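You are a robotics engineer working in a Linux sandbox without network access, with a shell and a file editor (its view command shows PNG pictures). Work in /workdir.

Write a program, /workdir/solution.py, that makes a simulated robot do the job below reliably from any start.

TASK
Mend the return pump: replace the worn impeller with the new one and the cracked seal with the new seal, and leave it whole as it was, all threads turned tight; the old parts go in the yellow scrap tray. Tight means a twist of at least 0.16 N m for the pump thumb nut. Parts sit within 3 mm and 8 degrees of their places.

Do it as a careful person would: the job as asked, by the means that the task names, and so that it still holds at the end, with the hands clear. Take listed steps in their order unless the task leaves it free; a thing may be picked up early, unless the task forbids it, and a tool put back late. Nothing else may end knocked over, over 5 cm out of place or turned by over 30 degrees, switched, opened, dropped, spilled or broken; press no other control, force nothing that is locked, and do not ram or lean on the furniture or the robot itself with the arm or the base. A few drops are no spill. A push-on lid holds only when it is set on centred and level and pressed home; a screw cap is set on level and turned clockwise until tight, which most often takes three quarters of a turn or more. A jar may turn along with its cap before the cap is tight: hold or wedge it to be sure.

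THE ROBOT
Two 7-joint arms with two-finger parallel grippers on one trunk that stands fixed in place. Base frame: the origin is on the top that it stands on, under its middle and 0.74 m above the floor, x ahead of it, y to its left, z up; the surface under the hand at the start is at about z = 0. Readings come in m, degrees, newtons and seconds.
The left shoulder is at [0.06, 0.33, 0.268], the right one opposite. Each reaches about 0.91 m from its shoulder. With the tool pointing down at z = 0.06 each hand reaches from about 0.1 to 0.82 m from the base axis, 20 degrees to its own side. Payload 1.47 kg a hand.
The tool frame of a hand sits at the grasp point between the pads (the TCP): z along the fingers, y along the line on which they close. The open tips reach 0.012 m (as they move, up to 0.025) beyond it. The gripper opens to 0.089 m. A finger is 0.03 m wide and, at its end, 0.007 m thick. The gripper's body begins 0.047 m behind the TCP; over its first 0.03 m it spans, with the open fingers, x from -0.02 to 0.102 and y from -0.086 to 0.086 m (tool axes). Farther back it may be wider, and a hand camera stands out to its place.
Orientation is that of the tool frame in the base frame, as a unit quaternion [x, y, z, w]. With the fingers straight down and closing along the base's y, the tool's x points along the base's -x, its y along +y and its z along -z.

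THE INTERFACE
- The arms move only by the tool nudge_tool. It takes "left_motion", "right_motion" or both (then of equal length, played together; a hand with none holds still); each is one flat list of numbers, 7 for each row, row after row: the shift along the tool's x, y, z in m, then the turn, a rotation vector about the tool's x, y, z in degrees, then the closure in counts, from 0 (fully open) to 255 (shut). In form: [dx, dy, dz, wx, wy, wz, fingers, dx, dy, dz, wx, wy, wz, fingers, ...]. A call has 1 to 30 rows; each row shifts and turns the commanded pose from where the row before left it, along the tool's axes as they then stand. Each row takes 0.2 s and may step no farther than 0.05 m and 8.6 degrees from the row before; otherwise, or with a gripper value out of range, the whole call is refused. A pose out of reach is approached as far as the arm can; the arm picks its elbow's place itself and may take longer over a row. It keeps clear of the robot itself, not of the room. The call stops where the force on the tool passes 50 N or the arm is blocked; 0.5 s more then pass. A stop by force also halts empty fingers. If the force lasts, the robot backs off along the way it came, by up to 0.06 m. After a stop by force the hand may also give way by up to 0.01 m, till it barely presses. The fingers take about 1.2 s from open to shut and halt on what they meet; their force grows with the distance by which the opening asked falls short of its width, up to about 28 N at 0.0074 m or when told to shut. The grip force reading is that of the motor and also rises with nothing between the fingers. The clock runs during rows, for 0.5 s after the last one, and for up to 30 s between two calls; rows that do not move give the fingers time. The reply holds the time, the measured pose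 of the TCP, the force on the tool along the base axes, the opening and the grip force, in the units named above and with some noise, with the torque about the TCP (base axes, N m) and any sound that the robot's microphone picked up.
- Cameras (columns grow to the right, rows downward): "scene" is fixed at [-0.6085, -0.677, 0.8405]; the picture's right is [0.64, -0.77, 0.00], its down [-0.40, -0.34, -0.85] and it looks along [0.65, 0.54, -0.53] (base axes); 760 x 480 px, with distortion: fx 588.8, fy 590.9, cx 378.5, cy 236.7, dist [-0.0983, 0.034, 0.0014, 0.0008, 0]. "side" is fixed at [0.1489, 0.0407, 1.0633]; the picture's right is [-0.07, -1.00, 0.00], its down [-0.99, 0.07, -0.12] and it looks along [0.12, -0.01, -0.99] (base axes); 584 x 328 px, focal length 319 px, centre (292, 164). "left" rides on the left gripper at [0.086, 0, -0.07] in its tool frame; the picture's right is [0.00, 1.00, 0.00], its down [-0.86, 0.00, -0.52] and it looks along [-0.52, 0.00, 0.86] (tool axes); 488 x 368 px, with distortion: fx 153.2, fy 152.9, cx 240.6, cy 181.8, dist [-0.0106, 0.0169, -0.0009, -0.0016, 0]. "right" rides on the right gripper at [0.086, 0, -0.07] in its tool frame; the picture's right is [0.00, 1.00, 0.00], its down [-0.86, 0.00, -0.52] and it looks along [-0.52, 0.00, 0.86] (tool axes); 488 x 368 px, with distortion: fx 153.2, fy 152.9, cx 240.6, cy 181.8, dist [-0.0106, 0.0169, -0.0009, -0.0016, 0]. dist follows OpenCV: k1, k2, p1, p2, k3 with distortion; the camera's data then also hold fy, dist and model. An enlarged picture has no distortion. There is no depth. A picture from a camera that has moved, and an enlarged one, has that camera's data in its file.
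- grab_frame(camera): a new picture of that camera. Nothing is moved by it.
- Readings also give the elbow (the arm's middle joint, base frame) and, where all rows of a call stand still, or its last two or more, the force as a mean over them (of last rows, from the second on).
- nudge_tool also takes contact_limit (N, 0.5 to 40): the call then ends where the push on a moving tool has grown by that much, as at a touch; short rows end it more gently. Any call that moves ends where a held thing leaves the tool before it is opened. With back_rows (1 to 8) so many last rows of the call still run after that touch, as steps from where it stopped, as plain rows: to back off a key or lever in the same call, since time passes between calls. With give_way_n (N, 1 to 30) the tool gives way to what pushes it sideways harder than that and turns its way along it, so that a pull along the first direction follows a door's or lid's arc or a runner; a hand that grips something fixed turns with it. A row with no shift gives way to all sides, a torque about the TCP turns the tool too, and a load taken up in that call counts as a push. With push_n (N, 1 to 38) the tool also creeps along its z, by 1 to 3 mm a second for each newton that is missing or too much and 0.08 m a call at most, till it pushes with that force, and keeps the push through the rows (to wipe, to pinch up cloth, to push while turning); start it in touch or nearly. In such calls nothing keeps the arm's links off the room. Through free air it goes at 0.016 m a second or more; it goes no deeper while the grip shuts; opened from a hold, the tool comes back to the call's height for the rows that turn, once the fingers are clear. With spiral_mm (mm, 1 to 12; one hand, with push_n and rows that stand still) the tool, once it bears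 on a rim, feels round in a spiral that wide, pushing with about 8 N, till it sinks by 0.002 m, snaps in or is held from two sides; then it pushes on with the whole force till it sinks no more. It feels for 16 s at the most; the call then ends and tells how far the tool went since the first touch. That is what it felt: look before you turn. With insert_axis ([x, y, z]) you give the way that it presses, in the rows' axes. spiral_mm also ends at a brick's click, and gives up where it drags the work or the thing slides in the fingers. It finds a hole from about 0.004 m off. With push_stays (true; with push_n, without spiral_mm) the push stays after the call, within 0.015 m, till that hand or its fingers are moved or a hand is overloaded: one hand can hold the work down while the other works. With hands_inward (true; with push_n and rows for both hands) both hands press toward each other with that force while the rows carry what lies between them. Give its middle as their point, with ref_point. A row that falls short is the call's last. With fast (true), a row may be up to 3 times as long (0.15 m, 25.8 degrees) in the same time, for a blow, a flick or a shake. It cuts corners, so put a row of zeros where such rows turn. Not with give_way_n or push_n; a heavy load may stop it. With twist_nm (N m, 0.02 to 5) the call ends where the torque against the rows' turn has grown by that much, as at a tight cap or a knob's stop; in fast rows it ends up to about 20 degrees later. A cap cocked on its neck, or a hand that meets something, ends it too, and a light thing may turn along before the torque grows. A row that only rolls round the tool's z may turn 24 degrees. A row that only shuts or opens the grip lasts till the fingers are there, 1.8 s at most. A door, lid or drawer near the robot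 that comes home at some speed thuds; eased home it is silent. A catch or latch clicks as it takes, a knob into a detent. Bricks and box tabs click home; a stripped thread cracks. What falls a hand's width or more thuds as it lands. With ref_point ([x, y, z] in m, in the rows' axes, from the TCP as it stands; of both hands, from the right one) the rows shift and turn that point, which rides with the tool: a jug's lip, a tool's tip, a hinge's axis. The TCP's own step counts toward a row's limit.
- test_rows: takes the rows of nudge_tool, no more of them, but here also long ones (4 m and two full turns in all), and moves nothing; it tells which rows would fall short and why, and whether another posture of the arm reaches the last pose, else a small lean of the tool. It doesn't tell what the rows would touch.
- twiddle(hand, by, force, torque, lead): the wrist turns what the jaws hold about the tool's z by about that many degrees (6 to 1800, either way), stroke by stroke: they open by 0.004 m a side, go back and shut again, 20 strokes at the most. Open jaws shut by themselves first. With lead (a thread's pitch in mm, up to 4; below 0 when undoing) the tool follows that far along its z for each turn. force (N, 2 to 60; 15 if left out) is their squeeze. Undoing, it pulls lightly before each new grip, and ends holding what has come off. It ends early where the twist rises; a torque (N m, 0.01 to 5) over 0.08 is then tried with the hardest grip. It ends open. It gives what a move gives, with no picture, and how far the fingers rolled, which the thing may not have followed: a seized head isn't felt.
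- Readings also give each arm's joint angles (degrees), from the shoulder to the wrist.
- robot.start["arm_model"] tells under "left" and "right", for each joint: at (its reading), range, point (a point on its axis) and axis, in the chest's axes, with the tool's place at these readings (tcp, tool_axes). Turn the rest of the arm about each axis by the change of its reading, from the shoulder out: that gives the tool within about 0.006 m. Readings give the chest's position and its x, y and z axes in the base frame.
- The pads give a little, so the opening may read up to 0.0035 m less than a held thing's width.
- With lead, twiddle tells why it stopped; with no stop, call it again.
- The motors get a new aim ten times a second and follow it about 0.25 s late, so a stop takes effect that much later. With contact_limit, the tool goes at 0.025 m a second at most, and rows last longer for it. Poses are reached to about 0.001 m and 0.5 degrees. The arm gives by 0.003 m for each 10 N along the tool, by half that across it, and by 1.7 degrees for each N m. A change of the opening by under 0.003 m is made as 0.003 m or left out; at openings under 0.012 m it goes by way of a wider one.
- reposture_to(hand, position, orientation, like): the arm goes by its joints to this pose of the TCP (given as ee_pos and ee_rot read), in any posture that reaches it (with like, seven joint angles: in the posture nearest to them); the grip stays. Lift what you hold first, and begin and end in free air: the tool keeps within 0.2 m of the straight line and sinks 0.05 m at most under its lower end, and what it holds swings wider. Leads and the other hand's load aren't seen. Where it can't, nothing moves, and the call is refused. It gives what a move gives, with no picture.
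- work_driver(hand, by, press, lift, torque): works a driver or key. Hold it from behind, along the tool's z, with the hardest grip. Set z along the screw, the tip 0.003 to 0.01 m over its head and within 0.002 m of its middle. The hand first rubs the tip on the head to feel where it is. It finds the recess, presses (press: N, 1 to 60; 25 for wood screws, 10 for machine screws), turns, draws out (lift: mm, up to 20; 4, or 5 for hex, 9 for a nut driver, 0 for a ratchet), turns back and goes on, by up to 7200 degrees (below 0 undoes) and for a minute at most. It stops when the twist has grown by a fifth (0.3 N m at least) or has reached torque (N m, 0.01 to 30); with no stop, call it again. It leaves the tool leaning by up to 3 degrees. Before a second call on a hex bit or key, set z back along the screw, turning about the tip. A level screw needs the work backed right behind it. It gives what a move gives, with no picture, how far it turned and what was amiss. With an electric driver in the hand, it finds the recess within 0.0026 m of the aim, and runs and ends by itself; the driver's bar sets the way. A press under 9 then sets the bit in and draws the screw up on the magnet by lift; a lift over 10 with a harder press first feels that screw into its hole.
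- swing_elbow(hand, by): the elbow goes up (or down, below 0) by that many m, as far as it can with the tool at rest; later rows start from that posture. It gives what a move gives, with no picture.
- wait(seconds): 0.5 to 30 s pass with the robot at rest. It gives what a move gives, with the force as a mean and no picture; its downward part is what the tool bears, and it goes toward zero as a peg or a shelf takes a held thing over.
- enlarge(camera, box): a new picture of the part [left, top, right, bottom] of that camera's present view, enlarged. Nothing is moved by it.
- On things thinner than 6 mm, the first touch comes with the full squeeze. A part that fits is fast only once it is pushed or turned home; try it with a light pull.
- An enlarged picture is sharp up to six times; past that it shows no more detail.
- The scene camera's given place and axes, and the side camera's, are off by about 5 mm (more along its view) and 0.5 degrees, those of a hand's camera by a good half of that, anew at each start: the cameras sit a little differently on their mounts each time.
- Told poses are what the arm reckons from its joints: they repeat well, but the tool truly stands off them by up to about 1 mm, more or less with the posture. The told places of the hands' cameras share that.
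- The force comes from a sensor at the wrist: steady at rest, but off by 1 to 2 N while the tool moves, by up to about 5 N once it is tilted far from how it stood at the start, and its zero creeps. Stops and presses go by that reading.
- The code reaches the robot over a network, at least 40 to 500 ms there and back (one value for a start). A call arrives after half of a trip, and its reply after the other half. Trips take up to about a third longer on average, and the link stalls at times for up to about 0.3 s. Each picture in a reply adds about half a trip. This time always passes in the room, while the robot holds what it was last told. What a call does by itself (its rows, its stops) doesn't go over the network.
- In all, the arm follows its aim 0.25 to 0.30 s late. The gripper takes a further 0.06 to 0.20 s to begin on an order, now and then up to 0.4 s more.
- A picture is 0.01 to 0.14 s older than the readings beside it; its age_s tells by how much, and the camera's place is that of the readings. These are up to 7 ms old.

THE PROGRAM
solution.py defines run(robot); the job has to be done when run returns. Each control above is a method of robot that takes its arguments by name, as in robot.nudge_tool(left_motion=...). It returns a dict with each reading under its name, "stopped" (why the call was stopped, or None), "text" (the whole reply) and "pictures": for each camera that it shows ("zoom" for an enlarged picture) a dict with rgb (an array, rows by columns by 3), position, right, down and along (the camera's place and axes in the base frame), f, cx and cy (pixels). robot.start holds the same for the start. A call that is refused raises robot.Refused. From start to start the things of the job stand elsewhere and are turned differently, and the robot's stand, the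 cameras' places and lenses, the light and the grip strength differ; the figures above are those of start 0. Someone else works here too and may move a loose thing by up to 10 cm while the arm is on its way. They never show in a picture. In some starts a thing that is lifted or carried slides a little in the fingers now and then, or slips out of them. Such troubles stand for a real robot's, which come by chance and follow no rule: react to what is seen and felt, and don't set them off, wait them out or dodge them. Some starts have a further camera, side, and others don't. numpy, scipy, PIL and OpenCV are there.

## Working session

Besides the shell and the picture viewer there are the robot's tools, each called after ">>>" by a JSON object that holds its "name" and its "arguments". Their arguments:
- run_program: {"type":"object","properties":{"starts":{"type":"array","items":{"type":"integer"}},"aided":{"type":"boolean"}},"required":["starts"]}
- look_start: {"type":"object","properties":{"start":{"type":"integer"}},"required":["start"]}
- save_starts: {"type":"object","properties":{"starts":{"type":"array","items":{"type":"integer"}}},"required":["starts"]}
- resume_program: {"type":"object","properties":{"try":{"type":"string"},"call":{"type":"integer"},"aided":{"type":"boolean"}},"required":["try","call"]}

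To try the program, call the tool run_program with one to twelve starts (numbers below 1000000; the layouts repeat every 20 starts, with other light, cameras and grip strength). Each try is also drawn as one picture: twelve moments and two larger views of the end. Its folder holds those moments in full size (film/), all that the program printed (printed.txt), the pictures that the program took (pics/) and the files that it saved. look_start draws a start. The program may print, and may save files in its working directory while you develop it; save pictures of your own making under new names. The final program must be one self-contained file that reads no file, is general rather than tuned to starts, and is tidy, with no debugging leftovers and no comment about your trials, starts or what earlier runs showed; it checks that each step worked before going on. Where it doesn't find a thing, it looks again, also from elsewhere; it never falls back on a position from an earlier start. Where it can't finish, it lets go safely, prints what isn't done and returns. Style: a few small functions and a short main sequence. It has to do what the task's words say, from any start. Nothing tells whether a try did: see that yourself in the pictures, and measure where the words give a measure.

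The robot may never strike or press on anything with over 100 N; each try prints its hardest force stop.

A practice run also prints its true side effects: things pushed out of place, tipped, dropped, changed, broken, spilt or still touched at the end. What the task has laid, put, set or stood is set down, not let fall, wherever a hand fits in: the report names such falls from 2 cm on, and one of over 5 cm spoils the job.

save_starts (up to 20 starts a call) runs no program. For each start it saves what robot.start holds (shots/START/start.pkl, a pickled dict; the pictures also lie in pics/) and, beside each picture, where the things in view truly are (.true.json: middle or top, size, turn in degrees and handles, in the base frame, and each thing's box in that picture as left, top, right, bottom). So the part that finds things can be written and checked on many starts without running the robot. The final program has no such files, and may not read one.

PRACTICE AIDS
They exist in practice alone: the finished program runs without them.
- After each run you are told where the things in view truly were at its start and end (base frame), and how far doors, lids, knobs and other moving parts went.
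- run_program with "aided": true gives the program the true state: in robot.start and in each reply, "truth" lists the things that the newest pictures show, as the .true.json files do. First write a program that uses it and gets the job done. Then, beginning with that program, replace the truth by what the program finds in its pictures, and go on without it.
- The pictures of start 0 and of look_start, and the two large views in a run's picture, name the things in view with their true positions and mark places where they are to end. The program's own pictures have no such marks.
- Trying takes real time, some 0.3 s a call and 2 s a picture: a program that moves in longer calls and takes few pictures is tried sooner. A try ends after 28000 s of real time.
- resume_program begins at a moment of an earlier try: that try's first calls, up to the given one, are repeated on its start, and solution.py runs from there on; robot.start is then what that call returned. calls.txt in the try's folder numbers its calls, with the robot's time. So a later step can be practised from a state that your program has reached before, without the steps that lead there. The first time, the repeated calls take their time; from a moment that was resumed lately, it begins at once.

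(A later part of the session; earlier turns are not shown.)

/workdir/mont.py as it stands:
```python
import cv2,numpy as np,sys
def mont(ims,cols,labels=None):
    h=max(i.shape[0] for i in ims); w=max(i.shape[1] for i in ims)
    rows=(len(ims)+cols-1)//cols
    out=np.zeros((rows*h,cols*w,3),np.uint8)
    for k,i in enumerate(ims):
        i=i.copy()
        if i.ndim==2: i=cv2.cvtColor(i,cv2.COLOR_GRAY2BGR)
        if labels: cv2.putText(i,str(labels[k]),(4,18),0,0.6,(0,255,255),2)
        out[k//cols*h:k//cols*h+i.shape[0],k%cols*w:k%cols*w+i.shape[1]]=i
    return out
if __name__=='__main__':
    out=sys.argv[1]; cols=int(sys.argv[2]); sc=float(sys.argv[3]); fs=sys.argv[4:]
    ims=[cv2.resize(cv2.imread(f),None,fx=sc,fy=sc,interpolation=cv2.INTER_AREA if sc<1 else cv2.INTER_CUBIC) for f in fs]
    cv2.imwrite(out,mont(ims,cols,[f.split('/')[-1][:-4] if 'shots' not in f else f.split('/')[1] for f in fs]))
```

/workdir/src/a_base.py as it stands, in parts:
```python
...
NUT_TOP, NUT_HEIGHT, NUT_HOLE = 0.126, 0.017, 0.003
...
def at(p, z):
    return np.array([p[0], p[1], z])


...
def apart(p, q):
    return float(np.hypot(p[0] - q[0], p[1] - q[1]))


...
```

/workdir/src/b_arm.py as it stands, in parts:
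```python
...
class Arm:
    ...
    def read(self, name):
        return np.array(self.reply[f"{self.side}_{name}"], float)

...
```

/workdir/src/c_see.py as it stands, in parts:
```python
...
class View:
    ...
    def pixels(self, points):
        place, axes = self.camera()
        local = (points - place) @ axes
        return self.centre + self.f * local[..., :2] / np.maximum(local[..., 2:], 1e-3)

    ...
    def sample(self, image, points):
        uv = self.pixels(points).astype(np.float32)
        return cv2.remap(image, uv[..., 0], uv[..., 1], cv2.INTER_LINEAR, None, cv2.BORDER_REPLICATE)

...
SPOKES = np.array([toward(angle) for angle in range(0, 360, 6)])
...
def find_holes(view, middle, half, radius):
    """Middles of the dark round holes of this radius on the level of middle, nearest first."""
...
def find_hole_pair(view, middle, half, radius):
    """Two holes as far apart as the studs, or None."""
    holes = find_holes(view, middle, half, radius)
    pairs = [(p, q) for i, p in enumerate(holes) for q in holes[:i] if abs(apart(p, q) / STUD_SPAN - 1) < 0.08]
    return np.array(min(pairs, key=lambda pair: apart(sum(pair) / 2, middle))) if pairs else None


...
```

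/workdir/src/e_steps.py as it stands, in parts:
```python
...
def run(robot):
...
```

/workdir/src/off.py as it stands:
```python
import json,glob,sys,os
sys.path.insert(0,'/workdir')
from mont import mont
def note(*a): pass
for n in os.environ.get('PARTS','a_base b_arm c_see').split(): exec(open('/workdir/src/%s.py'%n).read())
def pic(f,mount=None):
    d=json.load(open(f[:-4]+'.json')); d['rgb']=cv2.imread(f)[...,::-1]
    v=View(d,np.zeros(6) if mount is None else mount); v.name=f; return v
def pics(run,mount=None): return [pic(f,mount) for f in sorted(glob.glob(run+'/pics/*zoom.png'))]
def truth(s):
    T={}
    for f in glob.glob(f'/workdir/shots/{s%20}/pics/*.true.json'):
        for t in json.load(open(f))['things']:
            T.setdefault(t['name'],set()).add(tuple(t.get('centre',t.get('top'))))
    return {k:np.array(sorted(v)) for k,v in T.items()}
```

>>> {"name": "run_program", "arguments": {"starts": [1,3,4,5,7,8,9,11,14,15,17,18], "aided": true}}

```text
start 1: the program ran to its end; ended at 84 s after 61 calls; force stops 0; side effects: svc cover is still touched; picture: runs/029_start1/film.png
truly, at the start (base frame, m): new seal middle [0.309, -0.259, 0.02], turned -97.0 degrees; new impeller middle [0.35, 0.09, 0.026], turned 89.0 degrees; pump cover middle [0.197, 0.07, 0.108], turned -90.0 degrees; pump thumb nut middle [0.21, 0.118, 0.118], turned -90.0 degrees; pump thumb nut middle [0.21, 0.022, 0.118], turned -90.0 degrees; svc scrap top [0.276, 0.318, 0.004], turned -128.0 degrees; pump leaflet middle [0.573, -0.006, 0.133], turned -95.0 degrees; yellow scrap tray middle [0.276, 0.318, 0.015], turned -128.0 degrees; spares board middle [0.313, -0.219, 0.016], turned -97.0 degrees
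truly, at the end (base frame, m): new seal middle [0.309, -0.259, 0.02], turned -97.0 degrees; new impeller middle [0.35, 0.09, 0.026], turned 89.0 degrees; pump cover middle [0.197, 0.07, 0.108], turned -90.0 degrees; pump thumb nut middle [0.21, 0.118, 0.118], turned -90.0 degrees; pump thumb nut middle [0.21, 0.022, 0.118], turned -90.0 degrees; svc scrap top [0.276, 0.318, 0.004], turned -128.0 degrees; spares board middle [0.313, -0.219, 0.016], turned -97.0 degrees; yellow scrap tray middle [0.276, 0.318, 0.015], turned -128.0 degrees; pump leaflet middle [0.573, -0.006, 0.133], turned -95.0 degrees
not done: something is in the way of the fingers at the thumb nut
<run_path>.Trouble: something is in the way of the fingers at the thumb nut

start 3: the program ran to its end; ended at 326 s after 116 calls; force stops 0; side effects: svc cover is still touched; picture: runs/029_start3/film.png
truly, at the start (base frame, m): new seal middle [0.331, -0.176, 0.02], turned -94.0 degrees; new impeller middle [0.195, -0.223, 0.026], turned 57.0 degrees; pump cover middle [0.197, 0.07, 0.108], turned -90.0 degrees; pump thumb nut middle [0.21, 0.118, 0.118], turned -90.0 degrees; pump thumb nut middle [0.21, 0.022, 0.118], turned -90.0 degrees; svc scrap top [0.393, 0.332, 0.004], turned -100.0 degrees; pump leaflet middle [0.584, -0.003, 0.133], turned -102.0 degrees; spares board middle [0.333, -0.136, 0.016], turned -94.0 degrees; yellow scrap tray middle [0.393, 0.332, 0.015], turned -100.0 degrees
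truly, at the end (base frame, m): new seal middle [0.331, -0.176, 0.02], turned -94.0 degrees; new impeller middle [0.195, -0.223, 0.026], turned 57.0 degrees; pump cover middle [0.197, 0.07, 0.108], turned -90.0 degrees; pump thumb nut middle [0.357, 0.04, 0.009], turned -168.0 degrees; pump thumb nut middle [0.21, 0.022, 0.118], turned -90.0 degrees; cracked seal middle [0.21, 0.07, 0.081], turned -90.0 degrees; svc scrap top [0.393, 0.332, 0.004], turned -100.0 degrees; spares board middle [0.333, -0.136, 0.016], turned -94.0 degrees; pump leaflet middle [0.584, -0.003, 0.133], turned -102.0 degrees; yellow scrap tray middle [0.393, 0.332, 0.015], turned -100.0 degrees
not done: something is in the way of the fingers at the thumb nut
<run_path>.Trouble: something is in the way of the fingers at the thumb nut

start 4: the program ran to its end; ended at 78 s after 61 calls; force stops 0; side effects: svc cover is still touched; picture: runs/029_start4/film.png
truly, at the start (base frame, m): new seal middle [0.189, -0.268, 0.02], turned -117.0 degrees; new impeller middle [0.236, 0.048, 0.026], turned 102.0 degrees; pump cover middle [0.147, 0.07, 0.108], turned -90.0 degrees; pump thumb nut middle [0.16, 0.118, 0.118], turned -90.0 degrees; pump thumb nut middle [0.16, 0.022, 0.118], turned -90.0 degrees; svc scrap top [0.221, 0.317, 0.004], turned -69.0 degrees; pump leaflet middle [0.476, 0.083, 0.133], turned -87.0 degrees; yellow scrap tray middle [0.221, 0.317, 0.015], turned -69.0 degrees
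truly, at the end (base frame, m): new seal middle [0.189, -0.268, 0.02], turned -117.0 degrees; new impeller middle [0.236, 0.048, 0.026], turned 102.0 degrees; pump cover middle [0.147, 0.07, 0.108], turned -90.0 degrees; pump thumb nut middle [0.16, 0.118, 0.118], turned -90.0 degrees; pump thumb nut middle [0.16, 0.022, 0.118], turned -90.0 degrees; svc scrap top [0.221, 0.317, 0.004], turned -69.0 degrees; yellow scrap tray middle [0.221, 0.317, 0.015], turned -69.0 degrees; pump leaflet middle [0.476, 0.083, 0.133], turned -87.0 degrees; spares board middle [0.207, -0.232, 0.016], turned -117.0 degrees
not done: something is in the way of the fingers at the thumb nut
<run_path>.Trouble: something is in the way of the fingers at the thumb nut

start 5: the program ran to its end; ended at 333 s after 125 calls; force stops 0; side effects: svc cover is still touched; picture: runs/029_start5/film.png
truly, at the start (base frame, m): new seal middle [0.211, -0.133, 0.02], turned -64.0 degrees; new impeller middle [0.199, -0.278, 0.026], turned 124.0 degrees; pump cover middle [0.147, 0.12, 0.108], turned -90.0 degrees; pump thumb nut middle [0.16, 0.168, 0.118], turned -90.0 degrees; pump thumb nut middle [0.16, 0.072, 0.118], turned -90.0 degrees; svc scrap top [0.276, 0.325, 0.004], turned -101.0 degrees; yellow scrap tray middle [0.276, 0.325, 0.015], turned -101.0 degrees; pump leaflet middle [0.499, -0.001, 0.133], turned -100.0 degrees; spares board middle [0.193, -0.097, 0.016], turned -64.0 degrees
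truly, at the end (base frame, m): new seal middle [0.211, -0.133, 0.02], turned -64.0 degrees; new impeller middle [0.199, -0.278, 0.026], turned 124.0 degrees; pump cover middle [0.147, 0.12, 0.108], turned -90.0 degrees; pump thumb nut middle [0.299, 0.064, 0.009], turned -174.0 degrees; pump thumb nut middle [0.16, 0.072, 0.118], turned -90.0 degrees; svc scrap top [0.276, 0.325, 0.004], turned -101.0 degrees; spares board middle [0.193, -0.097, 0.016], turned -64.0 degrees; yellow scrap tray middle [0.276, 0.325, 0.015], turned -101.0 degrees; pump leaflet middle [0.499, -0.001, 0.133], turned -100.0 degrees
not done: something is in the way of the fingers at the thumb nut
<run_path>.Trouble: something is in the way of the fingers at the thumb nut

start 7: the program ran to its end; ended at 326 s after 122 calls; force stops 0; side effects: svc cover is still touched; picture: runs/029_start7/film.png
truly, at the start (base frame, m): new seal middle [0.284, -0.277, 0.02], turned -110.0 degrees; new impeller middle [0.319, 0.054, 0.026], turned -122.0 degrees; pump cover middle [0.197, 0.07, 0.108], turned -90.0 degrees; pump thumb nut middle [0.21, 0.118, 0.118], turned -90.0 degrees; pump thumb nut middle [0.21, 0.022, 0.118], turned -90.0 degrees; svc scrap top [0.375, 0.244, 0.004], turned -97.0 degrees; yellow scrap tray middle [0.375, 0.244, 0.015], turned -97.0 degrees; pump leaflet middle [0.589, -0.014, 0.133], turned -82.0 degrees; spares board middle [0.298, -0.24, 0.016], turned -110.0 degrees
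truly, at the end (base frame, m): new seal middle [0.284, -0.277, 0.02], turned -110.0 degrees; new impeller middle [0.319, 0.054, 0.026], turned -122.0 degrees; pump cover middle [0.197, 0.07, 0.108], turned -90.0 degrees; pump thumb nut middle [0.311, -0.056, 0.009], turned -162.0 degrees; pump thumb nut middle [0.21, 0.022, 0.118], turned -90.0 degrees; svc scrap top [0.375, 0.244, 0.004], turned -97.0 degrees; spares board middle [0.298, -0.24, 0.016], turned -110.0 degrees; yellow scrap tray middle [0.375, 0.244, 0.015], turned -97.0 degrees; pump leaflet middle [0.589, -0.014, 0.133], turned -82.0 degrees
not done: something is in the way of the fingers at the thumb nut
<run_path>.Trouble: something is in the way of the fingers at the thumb nut

start 8: the program ran to its end; ended at 60 s after 48 calls; force stops 0; side effects: none; picture: runs/029_start8/film.png
truly, at the start (base frame, m): new seal middle [0.265, -0.296, 0.02], turned -70.0 degrees; new impeller middle [0.275, -0.44, 0.026], turned 136.0 degrees; pump cover middle [0.147, -0.08, 0.108], turned -90.0 degrees; pump thumb nut middle [0.16, -0.032, 0.118], turned -90.0 degrees; pump thumb nut middle [0.16, -0.128, 0.118], turned -90.0 degrees; cracked seal middle [0.16, -0.08, 0.081], turned -90.0 degrees; svc scrap top [0.217, 0.097, 0.004], turned -102.0 degrees; pump leaflet middle [0.452, -0.002, 0.133], turned -85.0 degrees; spares board middle [0.251, -0.258, 0.016], turned -70.0 degrees; yellow scrap tray middle [0.217, 0.097, 0.015], turned -102.0 degrees
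truly, at the end (base frame, m): new seal middle [0.265, -0.296, 0.02], turned -70.0 degrees; new impeller middle [0.275, -0.44, 0.026], turned 136.0 degrees; pump cover middle [0.147, -0.08, 0.108], turned -90.0 degrees; pump thumb nut middle [0.16, -0.032, 0.118], turned -90.0 degrees; pump thumb nut middle [0.16, -0.128, 0.118], turned -90.0 degrees; svc scrap top [0.217, 0.097, 0.004], turned -102.0 degrees; yellow scrap tray middle [0.217, 0.097, 0.015], turned -102.0 degrees; spares board middle [0.251, -0.258, 0.016], turned -70.0 degrees; pump leaflet middle [0.452, -0.002, 0.133], turned -85.0 degrees
not done: neither arm has a way to move the thumb nut
<run_path>.Trouble: neither arm has a way to move the thumb nut

start 9: the program ran to its end; ended at 83 s after 61 calls; force stops 0; side effects: svc cover is still touched; picture: runs/029_start9/film.png
truly, at the start (base frame, m): new seal middle [0.27, -0.22, 0.02], turned -90.0 degrees; new impeller middle [0.164, -0.138, 0.026], turned 73.0 degrees; pump cover middle [0.147, 0.07, 0.108], turned -90.0 degrees; pump thumb nut middle [0.16, 0.118, 0.118], turned -90.0 degrees; pump thumb nut middle [0.16, 0.022, 0.118], turned -90.0 degrees; svc scrap top [0.259, 0.341, 0.004], turned -130.0 degrees; pump leaflet middle [0.467, -0.06, 0.133], turned -82.0 degrees; yellow scrap tray middle [0.259, 0.341, 0.015], turned -130.0 degrees; spares board middle [0.27, -0.18, 0.016], turned -90.0 degrees
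truly, at the end (base frame, m): new seal middle [0.27, -0.22, 0.02], turned -90.0 degrees; new impeller middle [0.164, -0.138, 0.026], turned 73.0 degrees; pump cover middle [0.147, 0.07, 0.108], turned -90.0 degrees; pump thumb nut middle [0.16, 0.118, 0.118], turned -90.0 degrees; pump thumb nut middle [0.16, 0.022, 0.118], turned -90.0 degrees; svc scrap top [0.259, 0.341, 0.004], turned -130.0 degrees; yellow scrap tray middle [0.259, 0.341, 0.015], turned -130.0 degrees; spares board middle [0.27, -0.18, 0.016], turned -90.0 degrees; pump leaflet middle [0.467, -0.06, 0.133], turned -82.0 degrees
not done: something is in the way of the fingers at the thumb nut
<run_path>.Trouble: something is in the way of the fingers at the thumb nut

start 11: the program ran to its end; ended at 838 s after 306 calls; force stops 0; side effects: none; picture: runs/029_start11/film.png
truly, at the start (base frame, m): new seal middle [0.217, -0.229, 0.02], turned -78.0 degrees; new impeller middle [0.221, -0.027, 0.026], turned -127.0 degrees; pump cover middle [0.147, 0.02, 0.108], turned -90.0 degrees; pump thumb nut middle [0.16, 0.068, 0.118], turned -90.0 degrees; pump thumb nut middle [0.16, -0.028, 0.118], turned -90.0 degrees; svc scrap top [0.205, 0.251, 0.004], turned -110.0 degrees; pump leaflet middle [0.485, 0.101, 0.133], turned -76.0 degrees; spares board middle [0.209, -0.19, 0.016], turned -78.0 degrees; yellow scrap tray middle [0.205, 0.251, 0.015], turned -110.0 degrees
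truly, at the end (base frame, m): new seal middle [0.16, 0.019, 0.08], turned -91.0 degrees; new impeller middle [0.16, 0.02, 0.07], turned 173.0 degrees; pump cover middle [0.356, -0.296, 0.025], turned -70.0 degrees; pump thumb nut middle [0.304, 0.009, 0.009], turned 130.0 degrees; pump thumb nut middle [0.31, -0.068, 0.009], turned -128.0 degrees; svc scrap top [0.205, 0.252, 0.004], turned -110.0 degrees; spares board middle [0.209, -0.19, 0.016], turned -78.0 degrees; pump leaflet middle [0.485, 0.101, 0.133], turned -76.0 degrees
not done: the cover is not in the fingers
<run_path>.Trouble: the cover is not in the fingers

start 14: the program ran to its end; ended at 76 s after 61 calls; force stops 0; side effects: svc cover is still touched; picture: runs/029_start14/film.png
truly, at the start (base frame, m): new seal middle [0.237, -0.267, 0.02], turned -97.0 degrees; new impeller middle [0.126, -0.094, 0.026], turned -143.0 degrees; pump cover middle [0.147, 0.07, 0.108], turned -90.0 degrees; pump thumb nut middle [0.16, 0.118, 0.118], turned -90.0 degrees; pump thumb nut middle [0.16, 0.022, 0.118], turned -90.0 degrees; svc scrap top [0.192, 0.308, 0.004], turned -98.0 degrees; pump leaflet middle [0.448, 0.063, 0.133], turned -92.0 degrees; spares board middle [0.242, -0.227, 0.016], turned -97.0 degrees; yellow scrap tray middle [0.192, 0.308, 0.015], turned -98.0 degrees
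truly, at the end (base frame, m): new seal middle [0.237, -0.267, 0.02], turned -97.0 degrees; new impeller middle [0.126, -0.094, 0.026], turned -143.0 degrees; pump cover middle [0.147, 0.07, 0.108], turned -90.0 degrees; pump thumb nut middle [0.16, 0.118, 0.118], turned -90.0 degrees; pump thumb nut middle [0.16, 0.022, 0.118], turned -90.0 degrees; svc scrap top [0.192, 0.308, 0.004], turned -98.0 degrees; pump leaflet middle [0.448, 0.063, 0.133], turned -92.0 degrees; spares board middle [0.242, -0.227, 0.016], turned -97.0 degrees; yellow scrap tray middle [0.192, 0.308, 0.015], turned -98.0 degrees
not done: something is in the way of the fingers at the thumb nut
<run_path>.Trouble: something is in the way of the fingers at the thumb nut

start 15: the program ran to its end; ended at 332 s after 114 calls; force stops 0; side effects: svc cover is still touched; picture: runs/029_start15/film.png
truly, at the start (base frame, m): new seal middle [0.331, -0.084, 0.02], turned -88.0 degrees; new impeller middle [0.115, -0.194, 0.026], turned -176.0 degrees; pump cover middle [0.197, 0.17, 0.108], turned -90.0 degrees; pump thumb nut middle [0.21, 0.218, 0.118], turned -90.0 degrees; pump thumb nut middle [0.21, 0.122, 0.118], turned -90.0 degrees; svc scrap top [0.345, 0.375, 0.004], turned -104.0 degrees; pump leaflet middle [0.543, 0.238, 0.133], turned -93.0 degrees; yellow scrap tray middle [0.345, 0.375, 0.015], turned -104.0 degrees; spares board middle [0.33, -0.044, 0.016], turned -88.0 degrees
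truly, at the end (base frame, m): new seal middle [0.331, -0.084, 0.02], turned -88.0 degrees; new impeller middle [0.115, -0.194, 0.026], turned -176.0 degrees; pump cover middle [0.197, 0.17, 0.108], turned -90.0 degrees; pump thumb nut middle [0.347, 0.112, 0.009], turned -166.0 degrees; pump thumb nut middle [0.21, 0.122, 0.118], turned -90.0 degrees; svc scrap top [0.345, 0.375, 0.004], turned -104.0 degrees; spares board middle [0.33, -0.044, 0.016], turned -88.0 degrees; yellow scrap tray middle [0.345, 0.375, 0.015], turned -104.0 degrees; pump leaflet middle [0.543, 0.238, 0.133], turned -93.0 degrees
not done: something is in the way of the fingers at the thumb nut
<run_path>.Trouble: something is in the way of the fingers at the thumb nut

start 17: the program ran to its end; ended at 99 s after 59 calls; force stops 0; side effects: svc cover is still touched; picture: runs/029_start17/film.png
truly, at the start (base frame, m): new seal middle [0.144, -0.224, 0.02], turned -101.0 degrees; new impeller middle [0.347, -0.237, 0.026], turned -84.0 degrees; pump cover middle [0.147, 0.07, 0.108], turned -90.0 degrees; pump thumb nut middle [0.16, 0.118, 0.118], turned -90.0 degrees; pump thumb nut middle [0.16, 0.022, 0.118], turned -90.0 degrees; svc scrap top [0.217, 0.325, 0.004], turned -73.0 degrees; pump leaflet middle [0.487, 0.09, 0.133], turned -106.0 degrees; yellow scrap tray middle [0.217, 0.325, 0.015], turned -73.0 degrees; spares board middle [0.151, -0.185, 0.016], turned -101.0 degrees
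truly, at the end (base frame, m): new seal middle [0.144, -0.224, 0.02], turned -101.0 degrees; new impeller middle [0.347, -0.237, 0.026], turned -84.0 degrees; pump cover middle [0.147, 0.07, 0.108], turned -90.0 degrees; pump thumb nut middle [0.16, 0.118, 0.118], turned -90.0 degrees; pump thumb nut middle [0.16, 0.022, 0.118], turned -90.0 degrees; svc scrap top [0.217, 0.325, 0.004], turned -73.0 degrees; yellow scrap tray middle [0.217, 0.325, 0.015], turned -73.0 degrees; pump leaflet middle [0.487, 0.09, 0.133], turned -106.0 degrees; spares board middle [0.151, -0.185, 0.016], turned -101.0 degrees
not done: something is in the way of the fingers at the thumb nut
<run_path>.Trouble: something is in the way of the fingers at the thumb nut

start 18: the program ran to its end; ended at 95 s after 59 calls; force stops 0; side effects: svc cover is still touched; picture: runs/029_start18/film.png
truly, at the start (base frame, m): new seal middle [0.262, -0.224, 0.02], turned -100.0 degrees; new impeller middle [0.057, -0.09, 0.026], turned -117.0 degrees; pump cover middle [0.147, 0.07, 0.108], turned -90.0 degrees; pump thumb nut middle [0.16, 0.118, 0.118], turned -90.0 degrees; pump thumb nut middle [0.16, 0.022, 0.118], turned -90.0 degrees; svc scrap top [0.215, 0.316, 0.004], turned -122.0 degrees; pump leaflet middle [0.469, 0.185, 0.133], turned -84.0 degrees; spares board middle [0.269, -0.185, 0.016], turned -100.0 degrees; yellow scrap tray middle [0.215, 0.316, 0.015], turned -122.0 degrees
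truly, at the end (base frame, m): new seal middle [0.262, -0.224, 0.02], turned -100.0 degrees; new impeller middle [0.057, -0.09, 0.026], turned -117.0 degrees; pump cover middle [0.147, 0.07, 0.108], turned -90.0 degrees; pump thumb nut middle [0.16, 0.118, 0.118], turned -90.0 degrees; pump thumb nut middle [0.16, 0.022, 0.118], turned -90.0 degrees; svc scrap top [0.215, 0.316, 0.004], turned -122.0 degrees; spares board middle [0.269, -0.185, 0.016], turned -100.0 degrees; yellow scrap tray middle [0.215, 0.316, 0.015], turned -122.0 degrees; pump leaflet middle [0.469, 0.185, 0.133], turned -84.0 degrees
not done: something is in the way of the fingers at the thumb nut
<run_path>.Trouble: something is in the way of the fingers at the thumb nut
```

```bash
cd /workdir; for s in 1 4 17 3; do echo == $s; ./lg 029_start$s 4 200; done; echo; ./lg 029_start8 5 300; grep "^#" runs/029_start8/log.txt | head -5 | cut -c1-250; echo; ./lg 029_start11 22 200; grep twi runs/029_start11/log.txt | head -15 | cut -c1-220
```

```text
== 1
59 nud r t 81.2 [0.2094, 0.0225, 0.1572] F [0.0, 0.0, 0.3] gap 0.0408 0.0 q [60, -11, 7, 141, 2, 50, 83]  
60 nud r t 82.0 [0.2093, 0.0226, 0.1572] F [0.2, 0.0, 0.5] gap 0.0408 0.1 q [60, -11, 7, 141, 2, 50, 83]  
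61 nud r t 83.8 [0.2089, 0.0229, 0.1463] F [-0.2, -2.2, 0.7] gap 0.0405 0.0 q [60, -10, 7, 142, 2, 48, 83] {'contact_limit': 4} [" 6 : TOUCH; the commanded pose now lies on the row's line, as far alon
# EXC Traceback (most recent call last):
== 4
59 nud r t 75.0 [0.1611, 0.1178, 0.1578] F [0.0, 0.3, 0.1] gap 0.0404 0.0 q [71, 3, 6, 126, 0, 52, 85]  
60 nud r t 75.8 [0.1613, 0.1176, 0.1578] F [0.2, 0.2, 0.2] gap 0.0404 0.1 q [71, 3, 6, 126, 0, 52, 85]  
61 nud r t 77.9 [0.1614, 0.1188, 0.1466] F [0.1, 1.1, -0.3] gap 0.04 0.1 q [71, 4, 7, 126, -1, 49, 85] {'contact_limit': 4} [" 7 : TOUCH; the commanded pose now lies on the row's line, as far along as
# EXC Traceback (most recent call last):
== 17
57 nud r t 95.0 [0.1614, 0.1173, 0.1685] F [-0.4, 0.1, 0.0] gap 0.0396 0.0 q [70, 2, 7, 125, 0, 53, 85]  
58 nud r t 96.1 [0.1612, 0.1169, 0.158] F [-0.2, -0.1, -0.2] gap 0.0396 0.1 q [70, 3, 7, 126, 0, 51, 85]  
59 nud r t 98.5 [0.1615, 0.118, 0.1467] F [-0.1, 0.9, -0.1] gap 0.0396 0.1 q [70, 4, 7, 127, -1, 49, 86] {'contact_limit': 4} [" 7 : TOUCH; the commanded pose now lies on the row's line, as far along 
# EXC Traceback (most recent call last):
== 3
114 nud r t 323.1 [0.2103, 0.022, 0.1571] F [-0.2, -0.1, -0.1] gap 0.04 0.1 q [57, -11, 9, 141, 2, 50, 83]  
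115 nud r t 323.9 [0.2114, 0.0219, 0.158] F [-0.4, 0.0, -0.2] gap 0.04 0.1 q [57, -11, 9, 141, 2, 50, 83]  
116 nud r t 326.1 [0.211, 0.0213, 0.1426] F [-0.2, -1.2, -0.3] gap 0.0397 0.0 q [57, -10, 10, 142, 2, 47, 83] {'contact_limit': 4} [" 7 : TOUCH; the commanded pose now lies on the row's line, as far a
# EXC Traceback (most recent call last):

47 nud r t 59.8 [0.1777, -0.0538, 0.2002] F [0.0, -0.4, -0.1] gap 0.0888 0.1 q [45, -35, 20, 151, 13, 63, 98]  
48 pic right
# calibrated right 3 [   0.3   -3.3    6.8  -10.6   -0.6   -0.4  158.6 -128.   159.1  -32. ] 2.2538531131963935
# STEP undo the first nut after call 48
# EXC Traceback (most recent call last):
# STEP find the pump and the spares after call 0
# found [array([ 0.258, -0.3  ,  0.02 ]), array([ 0.27, -0.44,  0.04]), array([0.218, 0.096, 0.015])] [[ 0.16456814 -0.12993777  0.126     ]
# calibrated left 5 [   1.8    1.4    0.7   -7.4   -1.7   -5.1  161.2 -126.9  163.3  -30.9] 39.41463743639184
# calibrated right 3 [   0.3   -3.3    6.8  -10.6   -0.6   -0.4  158.6 -128.   159.1  -32. ] 2.2538531131963935
# STEP undo the first nut after call 48

# star [0.1607688  0.02022023 0.096     ] 0.23157206177711487
# sight new impeller [0.1608 0.0202 0.096 ] None
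# STEP fit the cover after call 293
294 nud l t 817.2 [0.1608, 0.0204, 0.3002] F [-0.2, 0.3, -0.5] gap 0.0496 0.2 q [69, -30, 2, 133, 1, 77, -19]  
295 rep l t 820.1 [0.4951, 0.1276, 0.8498] F [0.1, 0.2, 0.1] gap 0.0496 0.0 q [29, -2, -3, 46, 0, 66, 0]  
296 rep r t 822.7 [0.158, 0.0209, 0.3398] F [0.2, 0.2, 0.5] gap 0.0177 0.0 q [72, -22, 2, 120, 1, 82, -1]  
297 test right ok
298 test right ok
# plan cover right 0.33 tests 2 [(array([ 0.406, -0.222,  0.059]), 2, 0, 0.0), (array([0.16 , 0.021, 0.142]), 74, 0, 0.17)]
299 nud r t 824.9 [0.1586, 0.021, 0.3404] F [0.2, 0.3, 0.4] gap 0.0435 0.0 q [72, -22, 2, 120, 1, 82, -1]  
300 nud r t 828.6 [0.4058, -0.2219, 0.1996] F [0.4, 0.3, 0.3] gap 0.0435 0.1 q [42, -21, -23, 141, -10, 59, 10]  
301 pic right
# sight cover [ 0.4057 -0.2221  0.0263] -74.6280897454938
302 nud r t 831.5 [0.4061, -0.2227, 0.1098] F [0.4, 0.3, 0.4] gap 0.0435 0.1 q [42, -10, -25, 149, -7, 41, 7]  
303 pic right
# sight cover [ 0.4061 -0.2221  0.026 ] -74.63614663694351
304 nud r t 833.2 [0.4064, -0.222, 0.0773] F [0.4, 0.3, 0.5] gap 0.0435 0.1 q [43, -5, -26, 150, -4, 34, 5]  
   T pump cover [0.365, -0.28, 0.025] -71.0 0
305 nud r t 835.5 [0.4065, -0.2216, 0.0589] F [0.3, 0.0, 0.4] gap 0.0435 0.0 q [43, -1, -26, 151, -1, 30, 3] {'contact_limit': 4} 
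   T pump cover [0.356, -0.296, 0.025] -70.0 0
306 nud r t 837.5 [0.4065, -0.2217, 0.059] F [0.5, 0.0, 0.4] gap 0.0 22.8 q [43, -1, -26, 151, -1, 30, 3]  
# EXC Traceback (most recent call last):
61 twi r t 116.6 [0.1604, 0.0681, 0.1385] F [-0.3, 0.5, 0.1] gap 0.0371 0.0 q [64, -4, 12, 137, 1, 47, -85] {'by': -170, 'force': 60, 'lead': -1.0} ['fingers rolled: -170.0', 'strokes: 3']
63 twi r t 133.3 [0.1599, 0.0683, 0.1417] F [0.0, 1.4, 0.4] gap 0.0377 0.1 q [59, -4, 16, 137, 2, 47, -87] {'by': -170, 'force': 60, 'lead': -1.0} ['fingers rolled: -170.0', 'strokes: 2']
65 twi r t 150.0 [0.1599, 0.0681, 0.14] F [-0.1, 1.6, 0.5] gap 0.0377 0.1 q [55, -4, 21, 137, 2, 47, -87] {'by': -170, 'force': 60, 'lead': -1.0} ['fingers rolled: -170.0', 'strokes: 2']
67 twi r t 166.7 [0.1602, 0.0681, 0.1398] F [0.2, 0.3, 0.3] gap 0.036 0.2 q [52, -4, 23, 137, 2, 47, -87] {'by': -170, 'force': 60, 'lead': -1.0} ['fingers rolled: -170.0', 'strokes: 2']
71 twi r t 185.7 [0.1607, 0.0684, 0.142] F [0.1, 1.4, 0.4] gap 0.0371 0.1 q [51, -5, 25, 137, 3, 47, -87] {'by': -170, 'force': 60, 'lead': -1.0} ['fingers rolled: -170.0', 'strokes: 2']
73 twi r t 202.0 [0.1608, 0.0683, 0.1426] F [0.1, 2.7, 0.8] gap 0.0377 0.1 q [50, -5, 26, 137, 3, 47, -88] {'by': -170, 'force': 60, 'lead': -1.0} ['fingers rolled: -170.0', 'strokes: 2']
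77 twi r t 220.9 [0.16, 0.0681, 0.1429] F [0.1, 0.1, 0.5] gap 0.0377 0.1 q [48, -5, 27, 137, 3, 48, -88] {'by': -170, 'force': 60, 'lead': -1.0} ['fingers rolled: -170.0', 'strokes: 2']
80 twi r t 238.7 [0.1596, 0.068, 0.143] F [0.2, 0.2, 0.5] gap 0.036 0.0 q [48, -5, 28, 137, 3, 47, -87] {'by': -170, 'force': 60, 'lead': -1.0} ['fingers rolled: -170.0', 'strokes: 2']
82 twi r t 255.3 [0.1596, 0.0682, 0.1436] F [0.2, 0.3, 0.3] gap 0.0377 0.1 q [47, -5, 29, 137, 3, 48, -88] {'by': -170, 'force': 60, 'lead': -1.0} ['fingers rolled: -170.0', 'strokes: 2']
86 twi r t 274.2 [0.1596, 0.0681, 0.1436] F [0.1, 0.2, 0.4] gap 0.0381 0.0 q [46, -5, 30, 137, 3, 47, -88] {'by': -170, 'force': 60, 'lead': -1.0} ['fingers rolled: -170.0', 'strokes: 2']
90 twi r t 293.1 [0.1601, 0.0681, 0.1441] F [0.1, 0.4, 0.7] gap 0.0371 0.0 q [46, -5, 29, 137, 4, 48, -88] {'by': -170, 'force': 60, 'lead': -1.0} ['fingers rolled: -170.0', 'strokes: 2']
92 twi r t 309.8 [0.1603, 0.068, 0.1446] F [0.2, 0.2, 0.6] gap 0.0377 0.1 q [46, -5, 29, 137, 4, 48, -88] {'by': -170, 'force': 60, 'lead': -1.0} ['fingers rolled: -170.0', 'strokes: 2']
95 twi r t 325.5 [0.1597, 0.0679, 0.1509] F [0.3, 0.4, 0.8] gap 0.0248 28.6 q [46, -6, 30, 136, 4, 49, -89] {'by': -170, 'force': 60, 'lead': -1.0} ['fingers rolled: -170.0', 'strokes: 2', 'stopped: it has come off its t
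118 twi l t 375.1 [0.1606, -0.0277, 0.1401] F [-0.5, 0.6, -0.3] gap 0.036 0.0 q [62, -12, 12, 144, 4, 47, 82] {'by': -170, 'force': 60, 'lead': -1.0} ['fingers rolled: -170.0', 'strokes: 2']
120 twi l t 392.0 [0.1605, -0.0278, 0.1408] F [-0.6, 0.6, -0.3] gap 0.0381 0.1 q [57, -12, 17, 145, 5, 47, 82] {'by': -170, 'force': 60, 'lead': -1.0} ['fingers rolled: -170.0', 'strokes: 2']
```

```bash
cd /workdir; cat > /tmp/a.py <<'E'
exec(open('src/off.py').read())
V=pics('runs/029_start8')
ims=[]
for v in V[4:]:
    mid=np.array([0.16,-0.08,NUT_TOP])
    H=find_holes(v,mid,0.075,NUT_HOLE)
    P=find_hole_pair(v,mid,0.075,NUT_HOLE)
    im=cv2.imread(v.name)
    for h in H: cv2.circle(im,tuple(int(x) for x in v.pixels(h)),12,(0,255,0),1)
    print(v.name[-12:],np.round(H,4).tolist(),None if P is None else apart(*P))
    ims.append(cv2.resize(im,None,fx=.7,fy=.7))
cv2.imwrite('v/a.png',mont(ims,4))
E
python3 /tmp/a.py
```

```text
017_zoom.png [[0.1722, -0.0593, 0.126], [0.1646, -0.0351, 0.126], [0.1646, -0.1299, 0.126]] 0.09484395254457209
022_zoom.png [[0.1735, -0.0597, 0.126], [0.1645, -0.035, 0.126], [0.1645, -0.1298, 0.126]] 0.09480854293147827
025_zoom.png [[0.1623, -0.1214, 0.126], [0.1622, -0.0277, 0.126]] 0.09372995911012244
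029_zoom.png [[0.1657, -0.1268, 0.126], [0.1657, -0.0331, 0.126], [0.1168, -0.0534, 0.126]] 0.09363107232252413
033_zoom.png [[0.1695, -0.1199, 0.126], [0.1607, -0.0385, 0.126], [0.1606, -0.1319, 0.126]] 0.09336086965057452
036_zoom.png [[0.1559, -0.0353, 0.126], [0.1138, -0.0763, 0.126], [0.1559, -0.1292, 0.126], [0.1107, -0.0983, 0.126]] 0.0939586424659827
043_zoom.png [[0.1589, -0.1277, 0.126], [0.1592, -0.03, 0.126]] 0.09771506560259886
047_zoom.png [[0.1379, -0.1038, 0.126], [0.1603, -0.0314, 0.126], [0.1597, -0.1319, 0.126]] 0.100544405153088
050_zoom.png [[0.159, -0.0338, 0.126], [0.1802, -0.0308, 0.126]] None
054_zoom.png [[0.1553, -0.0319, 0.126], [0.1551, -0.133, 0.126]] 0.1010868233459397
057_zoom.png [[0.1823, -0.0581, 0.126], [0.1564, -0.13, 0.126], [0.1573, -0.0294, 0.126]] 0.1005710297380803
```

View /workdir/v/a.png

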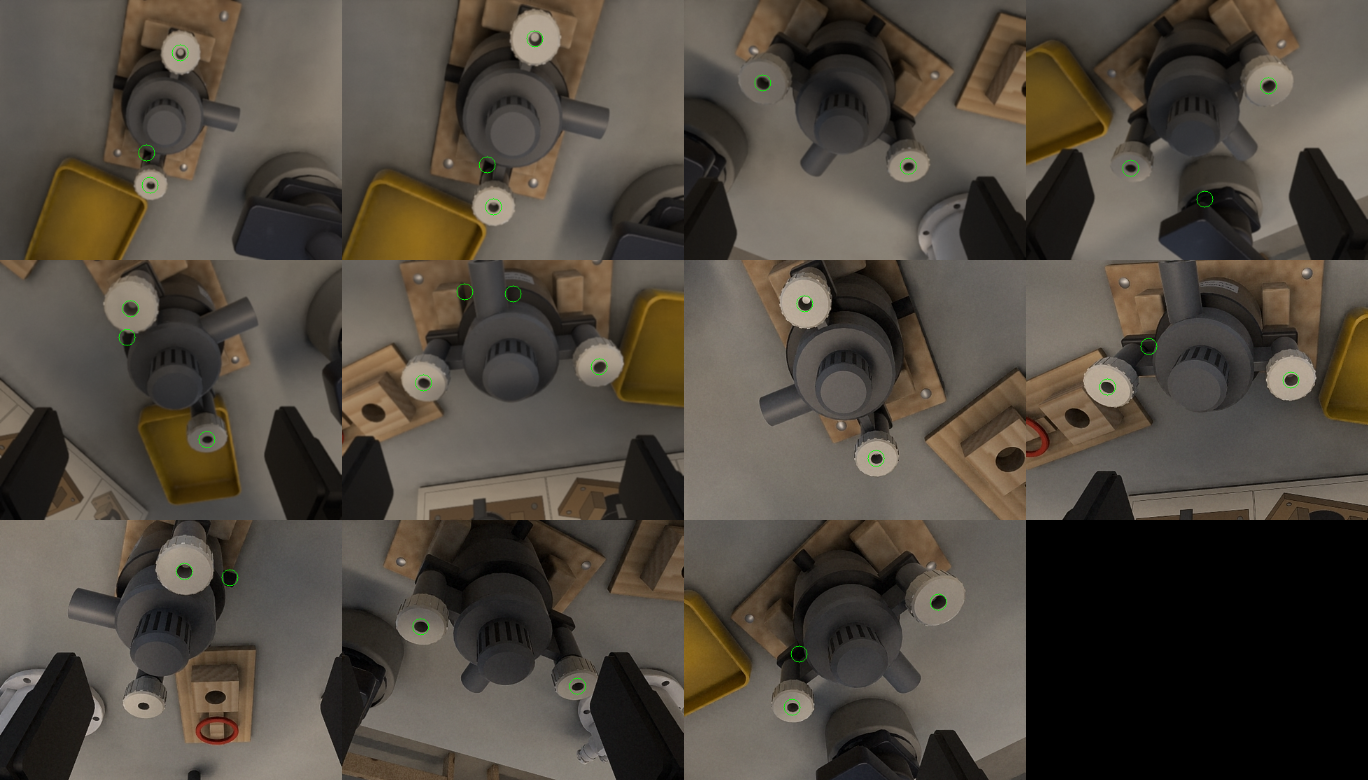

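```bash
cd /workdir; cat > /tmp/a.py <<'E'
exec(open('src/off.py').read())
from multiprocessing import Pool
def job(run):
    s=int(run.split('start')[1]); T=truth(s)['pump thumb nut']; mid=at(T.mean(0),NUT_TOP); out=[]
    for v in pics(run)[4:15]:
        for h in find_holes(v,mid,0.075,NUT_HOLE):
            ring=v.sample(v.light,h+SPOKES[None]*0.0055)[0]; ring2=v.sample(v.light,h+SPOKES[None]*0.0085)[0]
            true=min(apart(h,t) for t in T)<0.0095
            out.append((true,np.ptp(np.percentile(ring,[5,95])),np.ptp(np.percentile(ring2,[5,95])),s,int(v.name[-12:-9])))
    return out
R=np.array(sum(Pool(8).map(job,glob.glob('runs/029_*')+glob.glob('runs/027_*')),[]),float)
for t in (1,0):
    A=R[R[:,0]==t]; print(t,len(A),np.percentile(A[:,1],[0,2,10,50,90,98,100]).round(2),np.percentile(A[:,2],[0,2,10,50,90,98,100]).round(2))
print(R[(R[:,0]==1)&(R[:,1]>0.2)].round(2)); print(R[(R[:,0]==0)&(R[:,1]<0.3)].round(2))
E
nproc; time python3 /tmp/a.py
```

```text
2
1 411 [0.01 0.02 0.03 0.07 0.22 0.33 0.5 ] [0.01 0.02 0.04 0.1  0.3  0.45 1.54]
0 164 [0.12 0.34 0.7  1.15 1.6  2.06 2.29] [0.26 0.44 0.68 1.15 1.67 2.1  2.49]
[[ 1.    0.23  0.28  4.   32.  ]
 [ 1.    0.38  0.48  4.   50.  ]
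 [ 1.    0.24  0.27  4.   50.  ]
 [ 1.    0.31  0.42 17.   51.  ]
 [ 1.    0.22  0.28 17.   51.  ]
 [ 1.    0.24  0.29  3.   32.  ]
 [ 1.    0.34  0.49  3.   39.  ]
 [ 1.    0.37  0.45  3.   51.  ]
 [ 1.    0.25  0.3   3.   51.  ]
 [ 1.    0.26  0.37  3.   58.  ]
 [ 1.    0.23  0.32  1.   39.  ]
 [ 1.    0.25  0.33  1.   50.  ]
 [ 1.    0.5   0.61 11.   39.  ]
 [ 1.    0.27  0.33 11.   51.  ]
 [ 1.    0.42  0.57 11.   51.  ]
 [ 1.    0.22  0.31 11.   58.  ]
 [ 1.    0.22  0.33  8.   36.  ]
 [ 1.    0.22  0.3   8.   54.  ]
 [ 1.    0.26  0.32  5.   28.  ]
 [ 1.    0.25  0.3   5.   49.  ]
 [ 1.    0.48  0.62  5.   49.  ]
 [ 1.    0.24  0.33  5.   56.  ]
 [ 1.    0.28  0.35  7.   39.  ]
 [ 1.    0.32  0.46  7.   51.  ]
 [ 1.    0.24  0.3   7.   58.  ]
 [ 1.    0.2   0.29 14.   31.  ]
 [ 1.    0.27  0.33 14.   31.  ]
 [ 1.    0.31  0.42 14.   49.  ]
 [ 1.    0.27  0.35 18.   51.  ]
 [ 1.    0.21  0.26 18.   51.  ]
 [ 1.    0.27  0.38  9.   50.  ]
 [ 1.    0.23  0.27  9.   50.  ]
 [ 1.    0.32  0.44 15.   50.  ]
 [ 1.    0.23  0.31 15.   53.  ]
 [ 1.    0.2   0.28 10.   29.  ]
 [ 1.    0.37  0.44 10.   36.  ]
 [ 1.    0.28  0.35 10.   48.  ]
 [ 1.    0.31  0.42  0.   36.  ]
 [ 1.    0.33  0.39  0.   46.  ]
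 [ 1.    0.21  0.24  6.   28.  ]
 [ 1.    0.26  0.3   6.   35.  ]
 [ 1.    0.32  0.34  6.   35.  ]
 [ 1.    0.23  0.29  6.   46.  ]
 [ 1.    0.24  0.35 12.   36.  ]
 [ 1.    0.24  0.31 12.   46.  ]
 [ 1.    0.29  0.35 12.   54.  ]
 [ 1.    0.35  0.43 15.   51.  ]
 [ 1.    0.23  0.3  15.   54.  ]
 [ 1.    0.2   0.25 15.   58.  ]
 [ 1.    0.21  0.27  8.   29.  ]
 [ 1.    0.2   0.26  8.   29.  ]
 [ 1.    0.22  0.32  8.   36.  ]
 [ 1.    0.21  0.3   2.   36.  ]
 [ 1.    0.29  0.37  2.   48.  ]]
[[ 0.    0.27  0.45  5.   24.  ]
 [ 0.    0.12  0.33 14.   38.  ]
 [ 0.    0.29  0.39 15.   25.  ]]
real	0m17.452s
user	0m32.522s
sys	0m1.467s
```

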